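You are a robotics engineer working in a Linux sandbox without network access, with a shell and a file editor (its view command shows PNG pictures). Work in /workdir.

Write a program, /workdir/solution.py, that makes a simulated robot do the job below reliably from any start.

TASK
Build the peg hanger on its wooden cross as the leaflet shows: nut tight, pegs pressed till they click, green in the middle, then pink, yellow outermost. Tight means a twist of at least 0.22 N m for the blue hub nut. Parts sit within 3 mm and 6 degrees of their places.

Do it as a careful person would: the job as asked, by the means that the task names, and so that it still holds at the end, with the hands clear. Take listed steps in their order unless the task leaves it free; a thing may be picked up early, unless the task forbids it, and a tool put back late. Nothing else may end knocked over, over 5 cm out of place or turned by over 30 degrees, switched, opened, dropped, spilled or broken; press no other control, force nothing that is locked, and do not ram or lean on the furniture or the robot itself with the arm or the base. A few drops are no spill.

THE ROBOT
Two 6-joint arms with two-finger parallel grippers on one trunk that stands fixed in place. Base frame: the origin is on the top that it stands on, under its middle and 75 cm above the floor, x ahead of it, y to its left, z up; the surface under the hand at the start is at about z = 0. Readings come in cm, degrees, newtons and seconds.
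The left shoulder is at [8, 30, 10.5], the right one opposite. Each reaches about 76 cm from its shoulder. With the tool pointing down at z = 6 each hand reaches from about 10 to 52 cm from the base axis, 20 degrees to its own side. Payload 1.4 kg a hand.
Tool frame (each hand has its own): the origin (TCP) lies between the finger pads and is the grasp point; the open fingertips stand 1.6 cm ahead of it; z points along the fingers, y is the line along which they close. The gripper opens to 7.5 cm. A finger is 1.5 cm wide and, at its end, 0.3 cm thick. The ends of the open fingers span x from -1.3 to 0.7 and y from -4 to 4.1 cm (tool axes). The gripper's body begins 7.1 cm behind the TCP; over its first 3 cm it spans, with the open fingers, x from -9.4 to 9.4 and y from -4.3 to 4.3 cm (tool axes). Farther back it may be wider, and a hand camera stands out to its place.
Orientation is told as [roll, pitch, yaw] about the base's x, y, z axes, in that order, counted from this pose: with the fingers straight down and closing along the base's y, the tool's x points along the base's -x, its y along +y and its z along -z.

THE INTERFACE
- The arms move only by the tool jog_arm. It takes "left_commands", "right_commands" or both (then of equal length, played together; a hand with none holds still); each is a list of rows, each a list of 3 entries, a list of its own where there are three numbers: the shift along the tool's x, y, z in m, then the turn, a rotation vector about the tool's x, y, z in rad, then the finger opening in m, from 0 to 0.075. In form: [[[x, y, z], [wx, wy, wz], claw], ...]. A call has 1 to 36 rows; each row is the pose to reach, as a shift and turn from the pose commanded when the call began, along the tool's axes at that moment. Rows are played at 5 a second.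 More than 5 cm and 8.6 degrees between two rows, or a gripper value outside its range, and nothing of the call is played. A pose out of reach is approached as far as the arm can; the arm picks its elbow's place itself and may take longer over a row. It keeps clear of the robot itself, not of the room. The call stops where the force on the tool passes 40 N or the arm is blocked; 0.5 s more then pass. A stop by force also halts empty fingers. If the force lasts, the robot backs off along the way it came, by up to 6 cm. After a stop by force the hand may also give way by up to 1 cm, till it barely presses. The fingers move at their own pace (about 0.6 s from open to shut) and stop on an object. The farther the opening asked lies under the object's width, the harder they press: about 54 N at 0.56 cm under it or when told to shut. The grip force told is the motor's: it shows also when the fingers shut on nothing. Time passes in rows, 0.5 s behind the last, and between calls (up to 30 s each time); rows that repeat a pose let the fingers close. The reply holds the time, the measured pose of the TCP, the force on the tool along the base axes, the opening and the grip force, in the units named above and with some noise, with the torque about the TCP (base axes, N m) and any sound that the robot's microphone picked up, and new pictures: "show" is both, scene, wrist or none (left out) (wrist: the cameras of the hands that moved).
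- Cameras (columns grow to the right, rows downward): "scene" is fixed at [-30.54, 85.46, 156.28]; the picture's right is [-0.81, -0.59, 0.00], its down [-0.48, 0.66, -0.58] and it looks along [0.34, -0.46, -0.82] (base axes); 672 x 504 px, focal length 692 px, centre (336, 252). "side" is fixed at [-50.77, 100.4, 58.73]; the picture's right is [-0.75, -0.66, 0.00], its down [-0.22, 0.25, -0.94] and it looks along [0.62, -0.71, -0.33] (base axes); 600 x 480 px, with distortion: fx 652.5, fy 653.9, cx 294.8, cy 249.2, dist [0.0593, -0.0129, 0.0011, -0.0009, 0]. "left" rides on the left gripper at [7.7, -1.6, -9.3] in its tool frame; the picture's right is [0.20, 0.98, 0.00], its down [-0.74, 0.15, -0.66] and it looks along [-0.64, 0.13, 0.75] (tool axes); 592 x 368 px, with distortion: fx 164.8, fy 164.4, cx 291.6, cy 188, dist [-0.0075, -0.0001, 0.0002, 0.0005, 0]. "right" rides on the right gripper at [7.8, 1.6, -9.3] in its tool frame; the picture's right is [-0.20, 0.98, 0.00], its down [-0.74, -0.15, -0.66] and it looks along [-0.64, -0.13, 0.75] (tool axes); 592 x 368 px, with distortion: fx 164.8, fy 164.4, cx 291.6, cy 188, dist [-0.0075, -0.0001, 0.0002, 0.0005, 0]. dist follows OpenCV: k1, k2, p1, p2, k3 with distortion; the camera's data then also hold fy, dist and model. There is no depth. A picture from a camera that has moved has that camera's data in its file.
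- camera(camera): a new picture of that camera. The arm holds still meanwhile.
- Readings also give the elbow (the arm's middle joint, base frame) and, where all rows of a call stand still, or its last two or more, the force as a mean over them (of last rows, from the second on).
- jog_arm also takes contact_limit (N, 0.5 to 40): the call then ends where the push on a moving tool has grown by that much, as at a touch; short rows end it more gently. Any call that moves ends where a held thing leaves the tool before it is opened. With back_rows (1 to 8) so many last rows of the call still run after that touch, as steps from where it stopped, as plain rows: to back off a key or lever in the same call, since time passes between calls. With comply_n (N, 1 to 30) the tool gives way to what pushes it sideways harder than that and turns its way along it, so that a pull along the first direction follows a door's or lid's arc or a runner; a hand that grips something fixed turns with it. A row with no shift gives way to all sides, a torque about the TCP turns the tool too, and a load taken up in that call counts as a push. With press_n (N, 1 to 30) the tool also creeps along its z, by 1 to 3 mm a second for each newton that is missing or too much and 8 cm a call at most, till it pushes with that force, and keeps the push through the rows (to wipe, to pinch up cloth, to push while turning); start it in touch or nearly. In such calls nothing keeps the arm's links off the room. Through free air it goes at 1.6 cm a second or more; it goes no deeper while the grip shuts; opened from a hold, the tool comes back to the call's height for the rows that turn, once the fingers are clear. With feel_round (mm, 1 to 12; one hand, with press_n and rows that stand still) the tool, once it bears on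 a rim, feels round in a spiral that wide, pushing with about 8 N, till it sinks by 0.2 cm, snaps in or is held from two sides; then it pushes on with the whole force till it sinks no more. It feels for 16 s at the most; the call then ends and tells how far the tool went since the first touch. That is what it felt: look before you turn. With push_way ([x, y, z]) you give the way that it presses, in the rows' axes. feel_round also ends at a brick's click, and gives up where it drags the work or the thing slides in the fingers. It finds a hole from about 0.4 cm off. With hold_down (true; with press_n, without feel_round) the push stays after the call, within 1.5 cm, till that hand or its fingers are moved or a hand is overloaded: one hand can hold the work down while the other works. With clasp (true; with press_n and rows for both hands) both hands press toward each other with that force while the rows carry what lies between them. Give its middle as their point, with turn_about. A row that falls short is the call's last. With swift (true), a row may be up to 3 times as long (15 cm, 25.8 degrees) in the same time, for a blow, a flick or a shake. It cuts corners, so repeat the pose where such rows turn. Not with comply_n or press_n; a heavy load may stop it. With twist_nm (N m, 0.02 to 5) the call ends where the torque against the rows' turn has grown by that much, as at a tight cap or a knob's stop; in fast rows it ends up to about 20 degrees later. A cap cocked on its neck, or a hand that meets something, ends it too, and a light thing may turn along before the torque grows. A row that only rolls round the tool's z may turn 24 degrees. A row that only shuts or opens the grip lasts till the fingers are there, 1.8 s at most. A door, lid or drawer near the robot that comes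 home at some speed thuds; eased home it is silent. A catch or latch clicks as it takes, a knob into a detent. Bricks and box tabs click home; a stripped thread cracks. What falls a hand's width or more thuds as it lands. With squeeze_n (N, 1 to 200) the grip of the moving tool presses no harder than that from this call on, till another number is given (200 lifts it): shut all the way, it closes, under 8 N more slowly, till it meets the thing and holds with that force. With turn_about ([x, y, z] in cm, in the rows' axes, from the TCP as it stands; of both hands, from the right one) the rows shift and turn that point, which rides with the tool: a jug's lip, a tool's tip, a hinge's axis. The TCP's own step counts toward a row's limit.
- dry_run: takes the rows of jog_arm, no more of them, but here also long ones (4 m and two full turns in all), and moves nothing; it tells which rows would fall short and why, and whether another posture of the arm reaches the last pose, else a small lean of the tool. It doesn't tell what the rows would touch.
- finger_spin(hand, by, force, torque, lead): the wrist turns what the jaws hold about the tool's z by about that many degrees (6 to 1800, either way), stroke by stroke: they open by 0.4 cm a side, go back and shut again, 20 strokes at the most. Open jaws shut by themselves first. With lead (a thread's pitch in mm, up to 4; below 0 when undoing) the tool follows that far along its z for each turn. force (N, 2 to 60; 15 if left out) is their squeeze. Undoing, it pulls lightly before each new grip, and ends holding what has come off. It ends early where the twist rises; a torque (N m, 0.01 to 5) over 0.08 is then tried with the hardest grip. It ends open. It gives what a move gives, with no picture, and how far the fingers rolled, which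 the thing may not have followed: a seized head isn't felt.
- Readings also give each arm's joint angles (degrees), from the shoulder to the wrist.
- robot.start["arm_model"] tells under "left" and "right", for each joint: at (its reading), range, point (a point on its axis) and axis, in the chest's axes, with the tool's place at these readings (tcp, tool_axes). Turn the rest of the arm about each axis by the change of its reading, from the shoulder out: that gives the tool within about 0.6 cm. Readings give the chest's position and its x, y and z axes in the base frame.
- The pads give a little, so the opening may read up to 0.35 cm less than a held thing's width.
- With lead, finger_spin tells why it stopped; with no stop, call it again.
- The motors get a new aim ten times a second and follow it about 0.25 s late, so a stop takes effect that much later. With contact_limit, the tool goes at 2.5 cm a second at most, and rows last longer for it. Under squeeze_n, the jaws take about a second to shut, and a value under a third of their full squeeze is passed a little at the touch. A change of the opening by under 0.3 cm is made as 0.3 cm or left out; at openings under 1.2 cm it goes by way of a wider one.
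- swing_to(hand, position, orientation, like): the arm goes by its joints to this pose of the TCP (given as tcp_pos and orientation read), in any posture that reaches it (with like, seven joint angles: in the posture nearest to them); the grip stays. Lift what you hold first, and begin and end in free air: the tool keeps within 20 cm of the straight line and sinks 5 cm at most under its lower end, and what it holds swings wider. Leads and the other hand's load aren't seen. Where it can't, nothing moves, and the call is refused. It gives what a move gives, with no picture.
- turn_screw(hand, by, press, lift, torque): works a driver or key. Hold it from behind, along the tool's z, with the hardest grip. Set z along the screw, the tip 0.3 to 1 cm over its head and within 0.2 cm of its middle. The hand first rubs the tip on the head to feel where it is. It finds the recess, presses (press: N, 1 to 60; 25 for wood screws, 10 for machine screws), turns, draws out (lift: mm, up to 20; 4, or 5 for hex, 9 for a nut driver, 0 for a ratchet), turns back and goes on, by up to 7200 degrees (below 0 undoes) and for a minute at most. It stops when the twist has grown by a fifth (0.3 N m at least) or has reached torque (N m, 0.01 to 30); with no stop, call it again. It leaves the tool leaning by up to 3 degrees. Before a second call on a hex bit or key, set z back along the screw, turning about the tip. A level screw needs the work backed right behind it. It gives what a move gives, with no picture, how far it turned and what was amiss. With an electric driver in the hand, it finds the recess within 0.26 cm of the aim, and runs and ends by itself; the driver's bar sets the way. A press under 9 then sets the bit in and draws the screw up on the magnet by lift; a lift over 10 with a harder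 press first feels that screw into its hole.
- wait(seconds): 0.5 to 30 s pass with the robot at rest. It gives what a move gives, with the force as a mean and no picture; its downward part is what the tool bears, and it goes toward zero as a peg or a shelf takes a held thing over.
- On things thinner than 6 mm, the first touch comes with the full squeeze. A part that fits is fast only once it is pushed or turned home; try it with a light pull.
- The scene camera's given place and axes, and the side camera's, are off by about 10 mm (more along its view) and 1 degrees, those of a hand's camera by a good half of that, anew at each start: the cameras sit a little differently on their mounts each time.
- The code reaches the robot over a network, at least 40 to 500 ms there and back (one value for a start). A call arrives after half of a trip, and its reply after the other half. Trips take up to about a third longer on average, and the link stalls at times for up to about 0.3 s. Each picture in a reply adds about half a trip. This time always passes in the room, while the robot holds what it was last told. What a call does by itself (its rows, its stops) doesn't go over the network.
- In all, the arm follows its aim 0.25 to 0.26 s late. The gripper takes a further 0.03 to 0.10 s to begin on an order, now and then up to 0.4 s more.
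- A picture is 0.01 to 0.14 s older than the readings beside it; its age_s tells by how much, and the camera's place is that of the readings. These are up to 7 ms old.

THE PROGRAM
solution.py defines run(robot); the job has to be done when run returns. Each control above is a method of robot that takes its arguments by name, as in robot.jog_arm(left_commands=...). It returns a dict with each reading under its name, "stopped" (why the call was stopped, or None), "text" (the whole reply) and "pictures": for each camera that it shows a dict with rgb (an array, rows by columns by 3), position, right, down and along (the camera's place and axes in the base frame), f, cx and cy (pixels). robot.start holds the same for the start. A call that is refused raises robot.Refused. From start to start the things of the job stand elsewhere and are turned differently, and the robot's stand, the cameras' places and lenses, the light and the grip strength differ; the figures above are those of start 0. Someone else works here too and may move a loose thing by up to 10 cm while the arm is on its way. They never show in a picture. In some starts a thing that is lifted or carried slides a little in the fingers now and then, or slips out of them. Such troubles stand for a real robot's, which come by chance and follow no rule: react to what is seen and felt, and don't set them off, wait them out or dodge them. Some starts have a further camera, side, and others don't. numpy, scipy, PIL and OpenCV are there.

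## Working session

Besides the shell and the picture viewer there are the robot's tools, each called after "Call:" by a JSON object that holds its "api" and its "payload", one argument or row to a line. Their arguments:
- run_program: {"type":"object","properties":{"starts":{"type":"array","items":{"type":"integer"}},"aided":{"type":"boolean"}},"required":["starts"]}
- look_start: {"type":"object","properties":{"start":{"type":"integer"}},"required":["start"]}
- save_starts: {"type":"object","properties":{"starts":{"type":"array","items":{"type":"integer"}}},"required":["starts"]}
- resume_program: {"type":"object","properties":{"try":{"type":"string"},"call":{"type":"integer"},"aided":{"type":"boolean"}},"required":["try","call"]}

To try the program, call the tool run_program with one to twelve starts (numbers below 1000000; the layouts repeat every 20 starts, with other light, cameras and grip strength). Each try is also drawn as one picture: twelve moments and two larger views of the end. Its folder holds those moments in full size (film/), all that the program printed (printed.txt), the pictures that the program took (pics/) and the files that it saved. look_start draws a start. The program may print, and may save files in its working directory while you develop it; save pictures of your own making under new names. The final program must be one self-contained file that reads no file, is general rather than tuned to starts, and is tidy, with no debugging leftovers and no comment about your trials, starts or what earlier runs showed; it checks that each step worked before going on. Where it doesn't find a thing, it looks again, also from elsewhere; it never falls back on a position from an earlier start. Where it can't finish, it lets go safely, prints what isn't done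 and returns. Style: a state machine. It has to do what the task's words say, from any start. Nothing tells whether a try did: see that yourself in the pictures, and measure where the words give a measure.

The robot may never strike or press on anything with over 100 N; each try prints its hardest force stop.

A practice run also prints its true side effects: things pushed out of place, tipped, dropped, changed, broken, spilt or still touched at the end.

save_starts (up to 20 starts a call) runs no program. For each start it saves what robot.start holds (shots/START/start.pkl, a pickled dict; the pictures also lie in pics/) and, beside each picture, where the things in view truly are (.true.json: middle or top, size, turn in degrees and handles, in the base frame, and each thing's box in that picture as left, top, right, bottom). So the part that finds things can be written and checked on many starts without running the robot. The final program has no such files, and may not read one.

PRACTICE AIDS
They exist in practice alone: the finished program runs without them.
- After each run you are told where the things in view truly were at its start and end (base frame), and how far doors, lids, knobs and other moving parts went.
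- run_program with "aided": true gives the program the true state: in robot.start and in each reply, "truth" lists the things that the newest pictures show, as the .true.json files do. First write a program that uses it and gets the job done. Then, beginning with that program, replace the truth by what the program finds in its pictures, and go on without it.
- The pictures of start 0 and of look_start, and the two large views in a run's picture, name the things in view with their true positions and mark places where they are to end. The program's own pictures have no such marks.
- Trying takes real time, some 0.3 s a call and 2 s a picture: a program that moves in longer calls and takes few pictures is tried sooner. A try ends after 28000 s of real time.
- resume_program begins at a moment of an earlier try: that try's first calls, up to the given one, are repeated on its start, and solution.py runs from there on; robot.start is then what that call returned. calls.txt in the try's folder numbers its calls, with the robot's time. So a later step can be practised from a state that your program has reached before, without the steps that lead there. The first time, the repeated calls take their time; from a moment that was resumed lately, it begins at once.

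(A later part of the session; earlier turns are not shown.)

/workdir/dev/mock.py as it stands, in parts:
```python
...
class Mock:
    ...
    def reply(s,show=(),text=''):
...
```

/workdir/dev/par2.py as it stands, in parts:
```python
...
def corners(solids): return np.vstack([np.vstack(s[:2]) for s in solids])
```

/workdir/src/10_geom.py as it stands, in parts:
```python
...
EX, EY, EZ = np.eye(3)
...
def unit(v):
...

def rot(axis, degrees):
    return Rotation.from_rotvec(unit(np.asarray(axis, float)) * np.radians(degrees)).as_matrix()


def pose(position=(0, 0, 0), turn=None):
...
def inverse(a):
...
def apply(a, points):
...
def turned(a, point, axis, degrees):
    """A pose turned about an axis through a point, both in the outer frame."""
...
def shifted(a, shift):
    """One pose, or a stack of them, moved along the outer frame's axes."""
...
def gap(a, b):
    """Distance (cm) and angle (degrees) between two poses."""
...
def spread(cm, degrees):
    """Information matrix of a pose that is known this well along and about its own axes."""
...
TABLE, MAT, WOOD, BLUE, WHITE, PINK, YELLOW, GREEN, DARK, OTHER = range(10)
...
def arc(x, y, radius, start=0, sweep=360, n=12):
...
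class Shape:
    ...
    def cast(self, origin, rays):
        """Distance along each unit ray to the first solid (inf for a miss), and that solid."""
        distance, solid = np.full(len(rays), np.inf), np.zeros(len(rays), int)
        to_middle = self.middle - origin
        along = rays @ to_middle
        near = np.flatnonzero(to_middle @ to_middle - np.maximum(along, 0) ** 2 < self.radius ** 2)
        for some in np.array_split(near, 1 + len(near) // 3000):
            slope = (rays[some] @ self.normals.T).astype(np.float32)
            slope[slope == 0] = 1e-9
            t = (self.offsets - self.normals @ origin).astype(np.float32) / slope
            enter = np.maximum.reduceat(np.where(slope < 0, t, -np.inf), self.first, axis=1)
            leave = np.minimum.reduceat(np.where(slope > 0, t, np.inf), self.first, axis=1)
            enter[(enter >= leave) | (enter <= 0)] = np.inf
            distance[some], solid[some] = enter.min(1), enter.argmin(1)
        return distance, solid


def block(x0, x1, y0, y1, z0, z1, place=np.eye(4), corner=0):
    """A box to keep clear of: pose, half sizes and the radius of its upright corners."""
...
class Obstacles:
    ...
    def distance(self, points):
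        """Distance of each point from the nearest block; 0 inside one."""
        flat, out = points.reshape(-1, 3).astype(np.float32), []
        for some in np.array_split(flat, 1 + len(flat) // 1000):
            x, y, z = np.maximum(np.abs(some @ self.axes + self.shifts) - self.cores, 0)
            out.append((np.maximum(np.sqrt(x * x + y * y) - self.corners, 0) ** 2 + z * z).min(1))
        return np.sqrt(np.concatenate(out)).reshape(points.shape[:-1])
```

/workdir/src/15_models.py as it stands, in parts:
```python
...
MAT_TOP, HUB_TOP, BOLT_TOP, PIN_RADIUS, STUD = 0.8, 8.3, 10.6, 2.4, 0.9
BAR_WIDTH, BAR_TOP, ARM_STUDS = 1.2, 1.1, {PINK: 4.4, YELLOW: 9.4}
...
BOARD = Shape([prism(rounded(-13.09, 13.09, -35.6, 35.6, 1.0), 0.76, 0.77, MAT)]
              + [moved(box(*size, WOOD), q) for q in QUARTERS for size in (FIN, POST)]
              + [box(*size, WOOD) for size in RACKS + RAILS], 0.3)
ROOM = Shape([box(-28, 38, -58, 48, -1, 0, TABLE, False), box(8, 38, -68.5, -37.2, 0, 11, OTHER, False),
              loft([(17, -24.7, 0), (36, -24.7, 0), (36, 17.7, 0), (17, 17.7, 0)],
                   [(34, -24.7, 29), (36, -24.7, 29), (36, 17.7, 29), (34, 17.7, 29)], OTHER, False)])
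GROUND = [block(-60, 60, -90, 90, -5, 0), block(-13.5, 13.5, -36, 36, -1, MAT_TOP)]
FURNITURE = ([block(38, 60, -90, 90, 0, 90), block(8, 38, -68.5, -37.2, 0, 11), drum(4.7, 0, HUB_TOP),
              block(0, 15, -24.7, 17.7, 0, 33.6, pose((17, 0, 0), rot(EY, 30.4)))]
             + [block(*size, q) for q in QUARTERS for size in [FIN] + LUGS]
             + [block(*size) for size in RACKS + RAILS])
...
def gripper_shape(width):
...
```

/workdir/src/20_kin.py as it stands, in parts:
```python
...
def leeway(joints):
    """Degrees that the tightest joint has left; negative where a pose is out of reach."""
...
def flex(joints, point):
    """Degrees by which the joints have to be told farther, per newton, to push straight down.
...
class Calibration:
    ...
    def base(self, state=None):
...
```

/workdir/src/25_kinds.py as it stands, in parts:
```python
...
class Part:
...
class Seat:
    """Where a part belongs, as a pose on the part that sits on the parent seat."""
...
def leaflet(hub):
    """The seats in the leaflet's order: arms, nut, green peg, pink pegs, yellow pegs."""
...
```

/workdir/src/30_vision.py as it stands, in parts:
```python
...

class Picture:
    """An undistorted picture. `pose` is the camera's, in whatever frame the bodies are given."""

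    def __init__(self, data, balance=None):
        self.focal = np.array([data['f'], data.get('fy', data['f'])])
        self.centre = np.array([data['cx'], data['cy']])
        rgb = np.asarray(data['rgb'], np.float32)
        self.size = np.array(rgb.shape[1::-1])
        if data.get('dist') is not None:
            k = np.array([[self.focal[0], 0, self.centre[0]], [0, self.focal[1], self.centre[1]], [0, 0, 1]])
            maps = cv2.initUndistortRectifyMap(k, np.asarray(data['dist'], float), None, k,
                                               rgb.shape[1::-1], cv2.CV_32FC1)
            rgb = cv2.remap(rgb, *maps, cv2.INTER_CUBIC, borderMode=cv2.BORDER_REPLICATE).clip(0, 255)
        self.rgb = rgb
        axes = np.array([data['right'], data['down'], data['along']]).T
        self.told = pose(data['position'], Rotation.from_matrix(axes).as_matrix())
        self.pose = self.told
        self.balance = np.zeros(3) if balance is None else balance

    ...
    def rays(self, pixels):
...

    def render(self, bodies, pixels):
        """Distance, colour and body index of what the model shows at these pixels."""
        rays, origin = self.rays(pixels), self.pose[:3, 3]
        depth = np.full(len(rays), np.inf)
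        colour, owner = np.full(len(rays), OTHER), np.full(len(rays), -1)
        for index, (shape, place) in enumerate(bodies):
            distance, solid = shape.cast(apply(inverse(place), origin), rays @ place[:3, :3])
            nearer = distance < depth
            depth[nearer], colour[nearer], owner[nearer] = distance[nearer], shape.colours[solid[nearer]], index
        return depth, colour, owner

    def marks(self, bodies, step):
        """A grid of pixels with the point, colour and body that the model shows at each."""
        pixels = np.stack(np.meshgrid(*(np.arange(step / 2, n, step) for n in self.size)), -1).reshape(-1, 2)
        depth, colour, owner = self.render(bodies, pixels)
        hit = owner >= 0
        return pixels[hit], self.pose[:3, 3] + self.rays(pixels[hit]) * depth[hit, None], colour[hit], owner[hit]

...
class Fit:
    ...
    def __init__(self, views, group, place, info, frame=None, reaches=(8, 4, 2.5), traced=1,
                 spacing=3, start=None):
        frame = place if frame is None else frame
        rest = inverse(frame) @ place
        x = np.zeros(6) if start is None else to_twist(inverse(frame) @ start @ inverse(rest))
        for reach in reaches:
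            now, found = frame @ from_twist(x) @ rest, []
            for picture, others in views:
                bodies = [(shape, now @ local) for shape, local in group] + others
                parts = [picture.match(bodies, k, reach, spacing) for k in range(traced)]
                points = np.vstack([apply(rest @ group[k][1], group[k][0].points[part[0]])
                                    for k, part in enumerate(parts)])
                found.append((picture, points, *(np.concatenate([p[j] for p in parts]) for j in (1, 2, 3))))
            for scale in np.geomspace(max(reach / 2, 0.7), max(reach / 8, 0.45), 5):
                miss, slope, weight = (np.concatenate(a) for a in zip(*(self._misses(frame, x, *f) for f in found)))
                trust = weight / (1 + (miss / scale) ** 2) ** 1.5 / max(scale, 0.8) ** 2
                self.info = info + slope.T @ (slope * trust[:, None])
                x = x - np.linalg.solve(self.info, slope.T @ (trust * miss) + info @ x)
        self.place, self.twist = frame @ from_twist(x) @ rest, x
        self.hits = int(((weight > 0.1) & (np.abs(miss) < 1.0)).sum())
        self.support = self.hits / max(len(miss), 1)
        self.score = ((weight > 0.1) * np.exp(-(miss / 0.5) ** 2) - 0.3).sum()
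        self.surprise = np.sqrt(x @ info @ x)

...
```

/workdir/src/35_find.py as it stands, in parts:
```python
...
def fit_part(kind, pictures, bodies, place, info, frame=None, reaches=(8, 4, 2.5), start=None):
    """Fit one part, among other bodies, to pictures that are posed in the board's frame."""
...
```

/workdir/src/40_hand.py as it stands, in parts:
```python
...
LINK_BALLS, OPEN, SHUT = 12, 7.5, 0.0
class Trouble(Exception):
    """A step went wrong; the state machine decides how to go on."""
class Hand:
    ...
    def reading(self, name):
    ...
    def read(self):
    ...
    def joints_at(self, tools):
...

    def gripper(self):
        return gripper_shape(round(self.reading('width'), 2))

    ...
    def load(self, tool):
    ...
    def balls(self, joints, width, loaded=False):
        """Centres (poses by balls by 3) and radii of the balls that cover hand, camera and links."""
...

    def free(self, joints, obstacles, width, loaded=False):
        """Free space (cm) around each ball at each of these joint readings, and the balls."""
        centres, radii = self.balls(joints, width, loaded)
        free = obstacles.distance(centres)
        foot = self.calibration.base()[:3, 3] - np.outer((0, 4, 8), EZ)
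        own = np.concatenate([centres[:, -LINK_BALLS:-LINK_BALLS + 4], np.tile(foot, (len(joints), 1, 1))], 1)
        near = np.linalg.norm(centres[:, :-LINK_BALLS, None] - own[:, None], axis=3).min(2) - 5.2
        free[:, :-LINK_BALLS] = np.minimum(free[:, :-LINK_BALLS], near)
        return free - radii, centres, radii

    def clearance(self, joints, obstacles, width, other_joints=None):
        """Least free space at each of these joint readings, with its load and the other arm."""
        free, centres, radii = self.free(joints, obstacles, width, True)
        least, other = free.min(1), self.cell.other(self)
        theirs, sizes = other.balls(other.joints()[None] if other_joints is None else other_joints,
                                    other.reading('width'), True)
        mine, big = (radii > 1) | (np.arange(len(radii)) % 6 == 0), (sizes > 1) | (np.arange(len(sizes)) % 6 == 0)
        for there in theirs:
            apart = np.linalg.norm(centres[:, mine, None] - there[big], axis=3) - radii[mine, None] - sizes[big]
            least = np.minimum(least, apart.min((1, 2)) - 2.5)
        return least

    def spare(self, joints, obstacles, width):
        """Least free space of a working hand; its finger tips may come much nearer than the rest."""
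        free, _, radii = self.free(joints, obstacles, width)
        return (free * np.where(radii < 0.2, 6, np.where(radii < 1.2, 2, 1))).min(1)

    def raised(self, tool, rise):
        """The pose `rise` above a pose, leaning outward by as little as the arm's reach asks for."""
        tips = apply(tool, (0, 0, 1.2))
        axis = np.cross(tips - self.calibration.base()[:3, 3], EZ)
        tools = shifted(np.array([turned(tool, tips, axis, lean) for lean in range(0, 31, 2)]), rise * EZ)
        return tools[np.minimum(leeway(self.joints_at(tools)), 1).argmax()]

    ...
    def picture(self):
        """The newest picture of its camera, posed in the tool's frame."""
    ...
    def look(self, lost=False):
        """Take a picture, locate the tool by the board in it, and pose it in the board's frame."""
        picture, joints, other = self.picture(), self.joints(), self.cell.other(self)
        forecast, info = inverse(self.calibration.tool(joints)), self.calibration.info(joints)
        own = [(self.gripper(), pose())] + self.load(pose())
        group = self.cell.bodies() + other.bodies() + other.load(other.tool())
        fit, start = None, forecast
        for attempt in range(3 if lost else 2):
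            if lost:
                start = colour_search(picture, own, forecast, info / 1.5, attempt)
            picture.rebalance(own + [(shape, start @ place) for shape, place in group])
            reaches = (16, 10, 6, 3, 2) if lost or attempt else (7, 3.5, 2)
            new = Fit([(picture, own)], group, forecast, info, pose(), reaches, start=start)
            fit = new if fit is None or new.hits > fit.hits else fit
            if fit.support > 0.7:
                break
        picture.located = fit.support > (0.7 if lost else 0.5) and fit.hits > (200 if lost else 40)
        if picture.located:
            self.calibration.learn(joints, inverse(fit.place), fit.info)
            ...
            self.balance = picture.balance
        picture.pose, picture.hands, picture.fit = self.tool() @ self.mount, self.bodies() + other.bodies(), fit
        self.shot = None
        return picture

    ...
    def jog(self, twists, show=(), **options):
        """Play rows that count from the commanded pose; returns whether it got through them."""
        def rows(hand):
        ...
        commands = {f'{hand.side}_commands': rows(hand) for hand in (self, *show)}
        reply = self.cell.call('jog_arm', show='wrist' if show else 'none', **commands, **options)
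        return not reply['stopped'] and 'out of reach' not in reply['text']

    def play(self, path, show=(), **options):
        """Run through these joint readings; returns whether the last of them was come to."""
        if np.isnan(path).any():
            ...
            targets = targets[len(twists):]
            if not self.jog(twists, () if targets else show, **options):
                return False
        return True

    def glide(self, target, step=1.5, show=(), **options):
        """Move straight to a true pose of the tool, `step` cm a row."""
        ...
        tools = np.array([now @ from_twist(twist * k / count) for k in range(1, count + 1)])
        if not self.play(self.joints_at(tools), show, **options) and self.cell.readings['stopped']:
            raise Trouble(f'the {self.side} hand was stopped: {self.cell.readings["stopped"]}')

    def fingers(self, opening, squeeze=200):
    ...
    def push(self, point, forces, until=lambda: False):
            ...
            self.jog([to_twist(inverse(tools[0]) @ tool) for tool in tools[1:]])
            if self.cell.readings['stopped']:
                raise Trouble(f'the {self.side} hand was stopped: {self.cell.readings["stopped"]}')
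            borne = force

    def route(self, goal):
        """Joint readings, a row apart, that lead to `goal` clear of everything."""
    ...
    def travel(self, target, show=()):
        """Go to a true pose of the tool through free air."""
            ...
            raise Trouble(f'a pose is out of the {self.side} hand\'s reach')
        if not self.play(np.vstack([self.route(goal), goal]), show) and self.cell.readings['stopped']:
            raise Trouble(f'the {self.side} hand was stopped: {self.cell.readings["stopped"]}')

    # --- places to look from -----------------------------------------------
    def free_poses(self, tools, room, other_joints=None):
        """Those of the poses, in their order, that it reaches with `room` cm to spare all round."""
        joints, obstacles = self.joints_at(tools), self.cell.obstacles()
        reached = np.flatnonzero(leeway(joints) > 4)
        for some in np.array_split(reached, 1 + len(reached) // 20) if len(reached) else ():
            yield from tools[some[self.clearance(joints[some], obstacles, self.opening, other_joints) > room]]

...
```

```bash
cd /workdir && python - <<'E'
s=open('src/30_vision.py').read()
a=s.index("    def render(self, bodies, pixels):"); b=s.index("    def marks(")
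s=s[:a]+'''    def render(self, bodies, pixels):
        return trace(bodies, self.pose[:3, 3], self.rays(pixels))

'''+s[b:]
s=s.replace('''class Picture:''','''def trace(bodies, origin, rays):
    """Distance, colour and index of the body, a (shape, pose), that each ray meets first."""
    depth = np.full(len(rays), np.inf)
    colour, owner = np.full(len(rays), OTHER), np.full(len(rays), -1)
    for index, (shape, place) in enumerate(bodies):
        distance, solid = shape.cast(apply(inverse(place), origin), rays @ place[:3, :3])
        nearer = distance < depth
        depth[nearer], colour[nearer], owner[nearer] = distance[nearer], shape.colours[solid[nearer]], index
    return depth, colour, owner


class Picture:''')
s=s.replace('''        self.pose = self.told
''','''        self.pose, self.located, self.hands = self.told, False, []
''')
s=s.replace("        self.support = self.hits / max(len(miss), 1)\n","        self.count, self.support = len(miss), self.hits / max(len(miss), 1)\n")
open('src/30_vision.py','w').write(s)
s=open('src/10_geom.py').read()
s=s.replace('''        for some in np.array_split(near, 1 + len(near) // 3000):
''','''        for some in batches(near, 3000):
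''').replace('''        for some in np.array_split(flat, 1 + len(flat) // 1000):
''','''        for some in batches(flat, 1000):
''').replace('''def rot(axis, degrees):''','''def batches(rows, size):
    return (rows[k:k + size] for k in range(0, len(rows), size))


def rot(axis, degrees):''')
open('src/10_geom.py','w').write(s)
s=open('src/40_hand.py').read()
a=s.index("    def free(self"); b=s.index("    def clearance(")
s=s[:a]+'''    def free(self, joints, obstacles, width, loaded=False, rises=(0,)):
        """Free space (cm) around each ball at each of these joint readings, and the balls."""
        centres, radii = self.balls(joints, width, loaded)
        free = np.min([obstacles.distance(centres + rise * EZ) for rise in rises], 0)
        foot = self.calibration.base()[:3, 3] - np.outer((0, 4, 8), EZ)
        own = np.concatenate([centres[:, -LINK_BALLS:-LINK_BALLS + 4], np.tile(foot, (len(joints), 1, 1))], 1)
        near = np.linalg.norm(centres[:, :-LINK_BALLS, None] - own[:, None], axis=3).min(2) - 5.2
        free[:, :-LINK_BALLS] = np.minimum(free[:, :-LINK_BALLS], near)
        return free - radii, centres, radii

'''+s[b:]
a=s.index("    def spare(self"); b=s.index("    def raised(")
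s=s[:a]+'''    def spare(self, tools, obstacles, width):
        """Least free space on the way down to each pose; finger tips may come nearer than the rest."""
        free, _, radii = self.free(self.joints_at(tools), obstacles, width, rises=(0, 1, 2.2, 3.5))
        return (free * np.where(radii < 0.2, 6, np.where(radii < 1.2, 2, 1))).min(1)

    def effort(self, tools, force=0):
        """Cost of working at each pose, lifting off it and pressing down there; inf where it can't."""
        lean = np.degrees(np.arccos(np.clip(-tools[..., 2, 2], -1, 1)))
        costs, upright = np.full(lean.shape, np.inf), lean < 62
        joints = self.joints_at(tools[upright])
        room = np.min([leeway(joints), 1.5 + leeway(self.joints_at(shifted(tools[upright], 1.6 * EZ))),
                       2 + leeway(joints + force * flex(joints, 0.8 * EZ))], 0)
        costs[upright] = np.where(room > 2, lean[upright] / 30 + 5 / np.maximum(room, 2), np.inf)
        return costs

'''+s[b:]
s=s.replace('''        reached = np.flatnonzero(leeway(joints) > 4)
        for some in np.array_split(reached, 1 + len(reached) // 20) if len(reached) else ():
''','''        for some in batches(np.flatnonzero(leeway(joints) > 4), 20):
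''')
s=s.replace('''    def gripper(self):''','''    def holds(self, width):
        """Whether its fingers are shut on something about this wide."""
        return self.opening == SHUT and -0.4 < self.reading('width') - width < 0.3

    def gripper(self):''')
s=s.replace("        picture.pose, picture.hands, picture.fit = self.tool() @ self.mount, self.bodies() + other.bodies(), fit\n        self.shot = None\n","        picture.pose, picture.hands = self.tool() @ self.mount, self.bodies() + other.bodies()\n        self.shot = None\n")
s=s.replace('''        if not self.play(self.joints_at(tools), show, **options) and self.cell.readings['stopped']:
            raise Trouble(f'the {self.side} hand was stopped: {self.cell.readings["stopped"]}')
''','''        self.play(self.joints_at(tools), show)
''').replace("def glide(self, target, step=1.5, show=(), **options):","def glide(self, target, step=1.5, show=()):")
s=s.replace('''            if self.cell.readings['stopped']:
                raise Trouble(f'the {self.side} hand was stopped: {self.cell.readings["stopped"]}')
''','')
s=s.replace('''        if not self.play(np.vstack([self.route(goal), goal]), show) and self.cell.readings['stopped']:
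            raise Trouble(f'the {self.side} hand was stopped: {self.cell.readings["stopped"]}')
''','''        self.play(np.vstack([self.route(goal), goal]), show)
''')
s=s.replace('''        """Play rows that count from the commanded pose; returns whether it got through them."""''','''        """Play rows that count from the commanded pose; returns whether a twist ended them.

        The hands in `show` take a picture afterwards.
        """''')
s=s.replace('''        reply = self.cell.call('jog_arm', show='wrist' if show else 'none', **commands, **options)
        return not reply['stopped'] and 'out of reach' not in reply['text']
''','''        stopped = self.cell.call('jog_arm', show='wrist' if show else 'none', **commands, **options)['stopped']
        if stopped and not ('twist_nm' in options and 'torque grew' in stopped):
            raise Trouble(stopped)
        return bool(stopped)
''')
s=s.replace('"""Run through these joint readings; returns whether the last of them was come to."""','"""Run through these joint readings; returns whether a twist ended that."""')
s=s.replace('''            if not self.jog(twists, () if targets else show, **options):
                return False
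        return True
''','''            if self.jog(twists, () if targets else show, **options):
                return True
        return False
''')
s=s.replace('''    # --- places to look from''','''    def rest(self):
        """Draw back to its own side, above the table."""
        self.bias = np.eye(4)
        self.travel(self.calibration.tool(np.array([40.0 if self.side == 'left' else -40.0, -10, 85, 80, 0, 0])))

    # --- places to look from''')
open('src/40_hand.py','w').write(s)
E
cat > src/45_cell.py <<'E'
# ---------------------------------------------------------------------------
# The robot and everything that it knows of
# ---------------------------------------------------------------------------
class Cell:
    def __init__(self, robot):
        self.robot, self.readings, self.clicks = robot, robot.start, 0
        self.hands = [Hand(self, side) for side in ('left', 'right')]
        self.hub = Part(HUB_KIND, pose())
        self.seats = leaflet(Seat(HUB_KIND, None, pose(), self.hub))
        self.parts = [self.hub]

    def call(self, control, **arguments):
        try:
            self.readings = getattr(self.robot, control)(**arguments)
        except self.robot.Refused as refusal:
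            raise Trouble(f'{control} was refused: {refusal}') from refusal
        self.clicks += any(sound in str(self.readings.get('heard')) for sound in ('snap', 'click'))
        for hand in self.hands:
            hand.shot = (self.readings.get('pictures') or {}).get(hand.side)
        return self.readings

    def other(self, hand):
        return self.hands[hand is self.hands[0]]

    def lying(self, without=None):
        held = [hand.part for hand in self.hands]
        return [part for part in self.parts if part is not without and part not in held]

    def loose(self, kind=None):
        seated = [self.hub] + [seat.part for seat in self.seats]
        return [part for part in self.lying() if part not in seated and kind in (None, part.kind)]

    def missing(self, kind):
        return sum(seat.kind is kind for seat in self.seats) - sum(part.kind is kind for part in self.parts)

    def forget(self, part):
        self.parts.remove(part)
        for holder in self.seats + self.hands:
            if holder.part is part:
                holder.part = None

    def bodies(self, without=None):
        """All that shows in pictures but for the robot and its load, the board first."""
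        return [(BOARD, pose()), (ROOM, pose())] + [(part.kind.shape, part.place) for part in self.lying(without)]

    def obstacles(self, without=None, ground=True):
        mast = np.mean([hand.calibration.base()[:3, 3] for hand in self.hands], 0) * (1, 1, 0)
        blocks = GROUND * ground + FURNITURE + [block(-7, 7, -7, 7, 0, 90, pose(mast), 7)]
        return Obstacles(blocks + [(part.place @ at, size) for part in self.lying(without) for at, size in part.kind.hull])

    def look(self):
        """Pictures of both hands."""
        if any(hand.shot is None for hand in self.hands):
            self.hands[0].jog([np.zeros(6)], self.hands)
        return [hand.look() for hand in self.hands]

    def measure(self, part, pictures, info, reaches=(8, 4, 2.5)):
        """Fit a lying part near its known place, which is updated if the pictures bear the fit out."""
        bodies = self.bodies(part) + [body for hand in self.hands for body in hand.load(hand.tool())]
        fit = fit_part(part.kind, pictures, bodies, part.place, info, reaches=reaches)
        fit.good = fit.support > 0.5 and fit.hits > 15
        if fit.good:
            part.place = fit.place
        return fit

    def gauge(self, hand, pictures):
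        """Measure how a part sits in the fingers, between which it may have slid and turned."""
        tool, place, bodies, best = hand.tool(), hand.held(), self.bodies(), None
        slides = [(0, 0, 0), (0, 0.8, 0)] + list(itertools.product((-0.7, 0.7), (0, 1), (0,))) + list(
            itertools.product((0,), (0, 1), (-12, 12, -25, 25)))
        for x, z, turn in slides:
            doubt = 1 if best is None else 4
            fit = fit_part(hand.part.kind, pictures, bodies, place,
                           spread((0.2 * doubt, 0.07, 0.2 * doubt), (1, 3 * doubt, 1)), tool @ pose(0.8 * EZ), (10, 5, 2.5),
                           tool @ pose((x, 0, z), rot(EY, turn)) @ hand.grip)
            best = fit if best is None or fit.score > best.score + 3 else best
            if best.support > 0.75:
                break
        if best.support < 0.5 or best.hits < 15:
            raise Trouble(f'the {hand.part.kind.name} is not seen in the fingers')
        hand.grip = inverse(tool) @ best.place

    def watch(self, worker, tools, spot):
        """Have the idle hand look at `spot` from the side, clear of the worker at these poses.

        The last of the poses is that in which the worker is to be watched.
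        """
        hand = self.other(worker)
        hand.opening = SHUT
        views = np.concatenate([hand.tool()[None], shifted(hand.side_views, spot)])
        cameras = views @ hand.mount
        lines = spot - cameras[:, :3, 3]
        seen = np.einsum('nij,ni->nj', cameras[:, :3, :3], lines)
        costs = (np.linalg.norm(lines, axis=1) / 4 - 3 * np.abs(unit(lines) @ tools[-1][:3, 1])
                 - 3 * unit(lines)[:, 2] - 1.5 * (np.arange(len(views)) == 0))
        order = np.argsort(costs)
        order = order[(np.abs(seen[order, :2]) < seen[order, 2:] * (1.4, 0.85)).all(1)]
        bodies = self.bodies(worker.part) + [(gripper_shape(BAR_WIDTH), tools[-1])]
        points = spot + [(x, y, z) for x, y in arc(0, 0, 0.7, n=4) for z in (1.2, 2.2)]
        for view in itertools.islice(hand.free_poses(views[order], 2, worker.joints_at(np.array(tools))), 150):
            camera = (view @ hand.mount)[:3, 3]
            depth = trace(bodies + [(gripper_shape(SHUT), view)], camera, unit(points - camera))[0]
            if (depth > np.linalg.norm(points - camera, axis=1) - 1.8).mean() < 0.8:
                continue
            if gap(view, hand.tool())[0] < 0.01:
                return
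            if hand.clearance(hand.joints_at(view[None]), self.obstacles(), SHUT)[0] > 1:
                return hand.travel(view)
        hand.rest()
E
cat > src/50_plan.py <<'E'
# ---------------------------------------------------------------------------
# Choosing grasps
# ---------------------------------------------------------------------------
DETOUR = 14


@dataclass
class Plan:
    """A way to move a part: onto its seat or, without a seat, to a better place on the mat."""
    cost: float
    hand: Hand
    part: Part
    seat: Seat
    grasp: np.ndarray  # the tool's pose in the part's frame
    width: float
    opening: float
    end: np.ndarray    # the part's pose when it is let go


def ways(cell, hand, part, seat, ends, end_costs, margin=2.2):
    """Yields the plans by which this hand can bring a part to one of these poses, easiest first."""
    if hand.part is part:
        costs, grasps, widths = np.zeros(1), inverse(hand.grip)[None], np.array([hand.reading('width')])
    else:
        costs, grasps, widths, proper = part.kind.grasps
        costs = np.where(proper | (seat is None), costs + hand.effort(part.place @ grasps), np.inf)
    pairs = np.argwhere((ends[:, 2, :3] @ grasps[:, :3, 2].T < -0.47) & np.isfinite(costs))
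    end, grasp = np.random.default_rng(0).permutation(pairs)[:20000].T
    costs = costs[grasp] + end_costs[end] + hand.effort(ends[end] @ grasps[grasp], part.kind.force if seat else 0)
    order = np.argsort(costs)[:np.isfinite(costs).sum()]
    around, beside, taking = cell.obstacles(), cell.obstacles(part), {}
    for some in itertools.islice(batches(order, 30), 200):
        plans = []
        for width in np.unique(widths[grasp[some]]):
            same = some[widths[grasp[some]] == width]
            new = [g for g in set(grasp[same]) if g not in taking]
            if new:
                taking.update(zip(new, hand.spare(part.place @ grasps[new], around, width + margin)
                                  if hand.part is not part else [np.inf]))
            same = [k for k in same if taking[grasp[k]] > 0]
            for k, spare in zip(same, hand.spare(ends[end[same]] @ grasps[grasp[same]], beside, width + 0.8) if same else ()):
                if spare > 0:
                    cost = costs[k] + 4 * max(0, 1 - min(spare, taking[grasp[k]])) ** 2
                    plans.append(Plan(cost, hand, part, seat, grasps[grasp[k]], width, min(width + margin, OPEN), ends[end[k]]))
        yield from sorted(plans, key=lambda plan: plan.cost)


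def cheapest(plans):
    return min(filter(None, plans), key=lambda plan: plan.cost, default=None)


def direct(cell, hands, part, seat, margin=2.2):
    """The easiest plan that brings a part straight to a seat; None if there is none."""
    ends = seat.place() @ np.array([pose(turn=rot(EZ, yaw)) for yaw in part.kind.yaws])
    return cheapest(plan for hand in hands for plan in itertools.islice(
        ways(cell, hand, part, seat, ends, np.zeros(len(ends)), margin), 20))


def detour(cell, hands, part, seat, margin=2.2):
    """A plan that lays a part upright on the mat, best where it can then be taken to its seat."""
    kind, obstacles = part.kind, cell.obstacles(part, ground=False)
    middle = np.mean(kind.core, 0)
    places = np.array([pose((x, y, MAT_TOP), rot(EZ, yaw)) @ pose(-middle * (1, 1, 0))
                       for x in (-10, -7, -3.5, 3.5, 8) for y in range(-30, 31, 3) for yaw in range(0, 360, 30)])
    points = np.array(kind.core) @ places[:, :3, :3].transpose(0, 2, 1) + places[:, None, :3, 3]
    room = obstacles.distance(points).min(1)
    free = (room > 2) & (np.abs(points[..., :2]) < (12, 34.5)).all((1, 2))
    places, room = places[free], room[free]
    _, grasps, _, proper = kind.grasps
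    server = min(cell.hands, key=lambda hand: hand.effort(seat.place() @ grasps[proper], kind.force).min())
    far = np.linalg.norm(places[:, :2, 3] - server.calibration.base()[:2, 3], axis=1)
    topples = np.array([pose(middle, turn) @ pose(-middle) for _, turn in kind.topples])
    topples[:, 2, 3] -= (topples[:, 2, :3] @ kind.shape.corners.T).min(1) + topples[:, 2, 3]
    ends = (places[:, None] @ topples).reshape(-1, 4, 4)
    costs = np.add.outer(np.abs(far - 32).clip(6) / 4 + 6 / room, [cost for cost, _ in kind.topples]).ravel()
    plans = sorted((plan for hand in hands for plan in itertools.islice(
        ways(cell, hand, part, None, ends, costs, margin), 60)), key=lambda plan: plan.cost)
    for plan in plans[::5]:
        place = places[np.abs(ends - plan.end).sum((1, 2)).argmin() // len(topples)]
        if direct(cell, cell.hands, Part(kind, place), seat):
            return plan
    return cheapest(plans)


def next_plan(cell, seat):
    """The plan for a seat that leaves the fittest parts for the other open seats of its kind."""
    parts = cell.loose(seat.kind)
    seats = [seat] + [s for s in cell.seats if s.kind is seat.kind and s.part is None and s is not seat]
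    plans = {(s, part): direct(cell, cell.hands, part, s) for s in seats[:len(parts)] for part in parts}

    def total(order):
        costs = [plans[pair].cost if plans[pair] else DETOUR for pair in zip(seats, order)]
        return sum(costs) + costs[0] / 2

    parts = list(dict.fromkeys(order[0] for order in sorted(itertools.permutations(parts), key=total)))
    for margin, part, way in itertools.product((2.2, 1.2, 0.6), parts, (direct, detour)):
        plan = way(cell, cell.hands, part, seat, margin)
        if plan:
            return plan
    raise Trouble(f'no {seat.kind.name} lies where a hand can take it')
E
```

```text
(no output)
```

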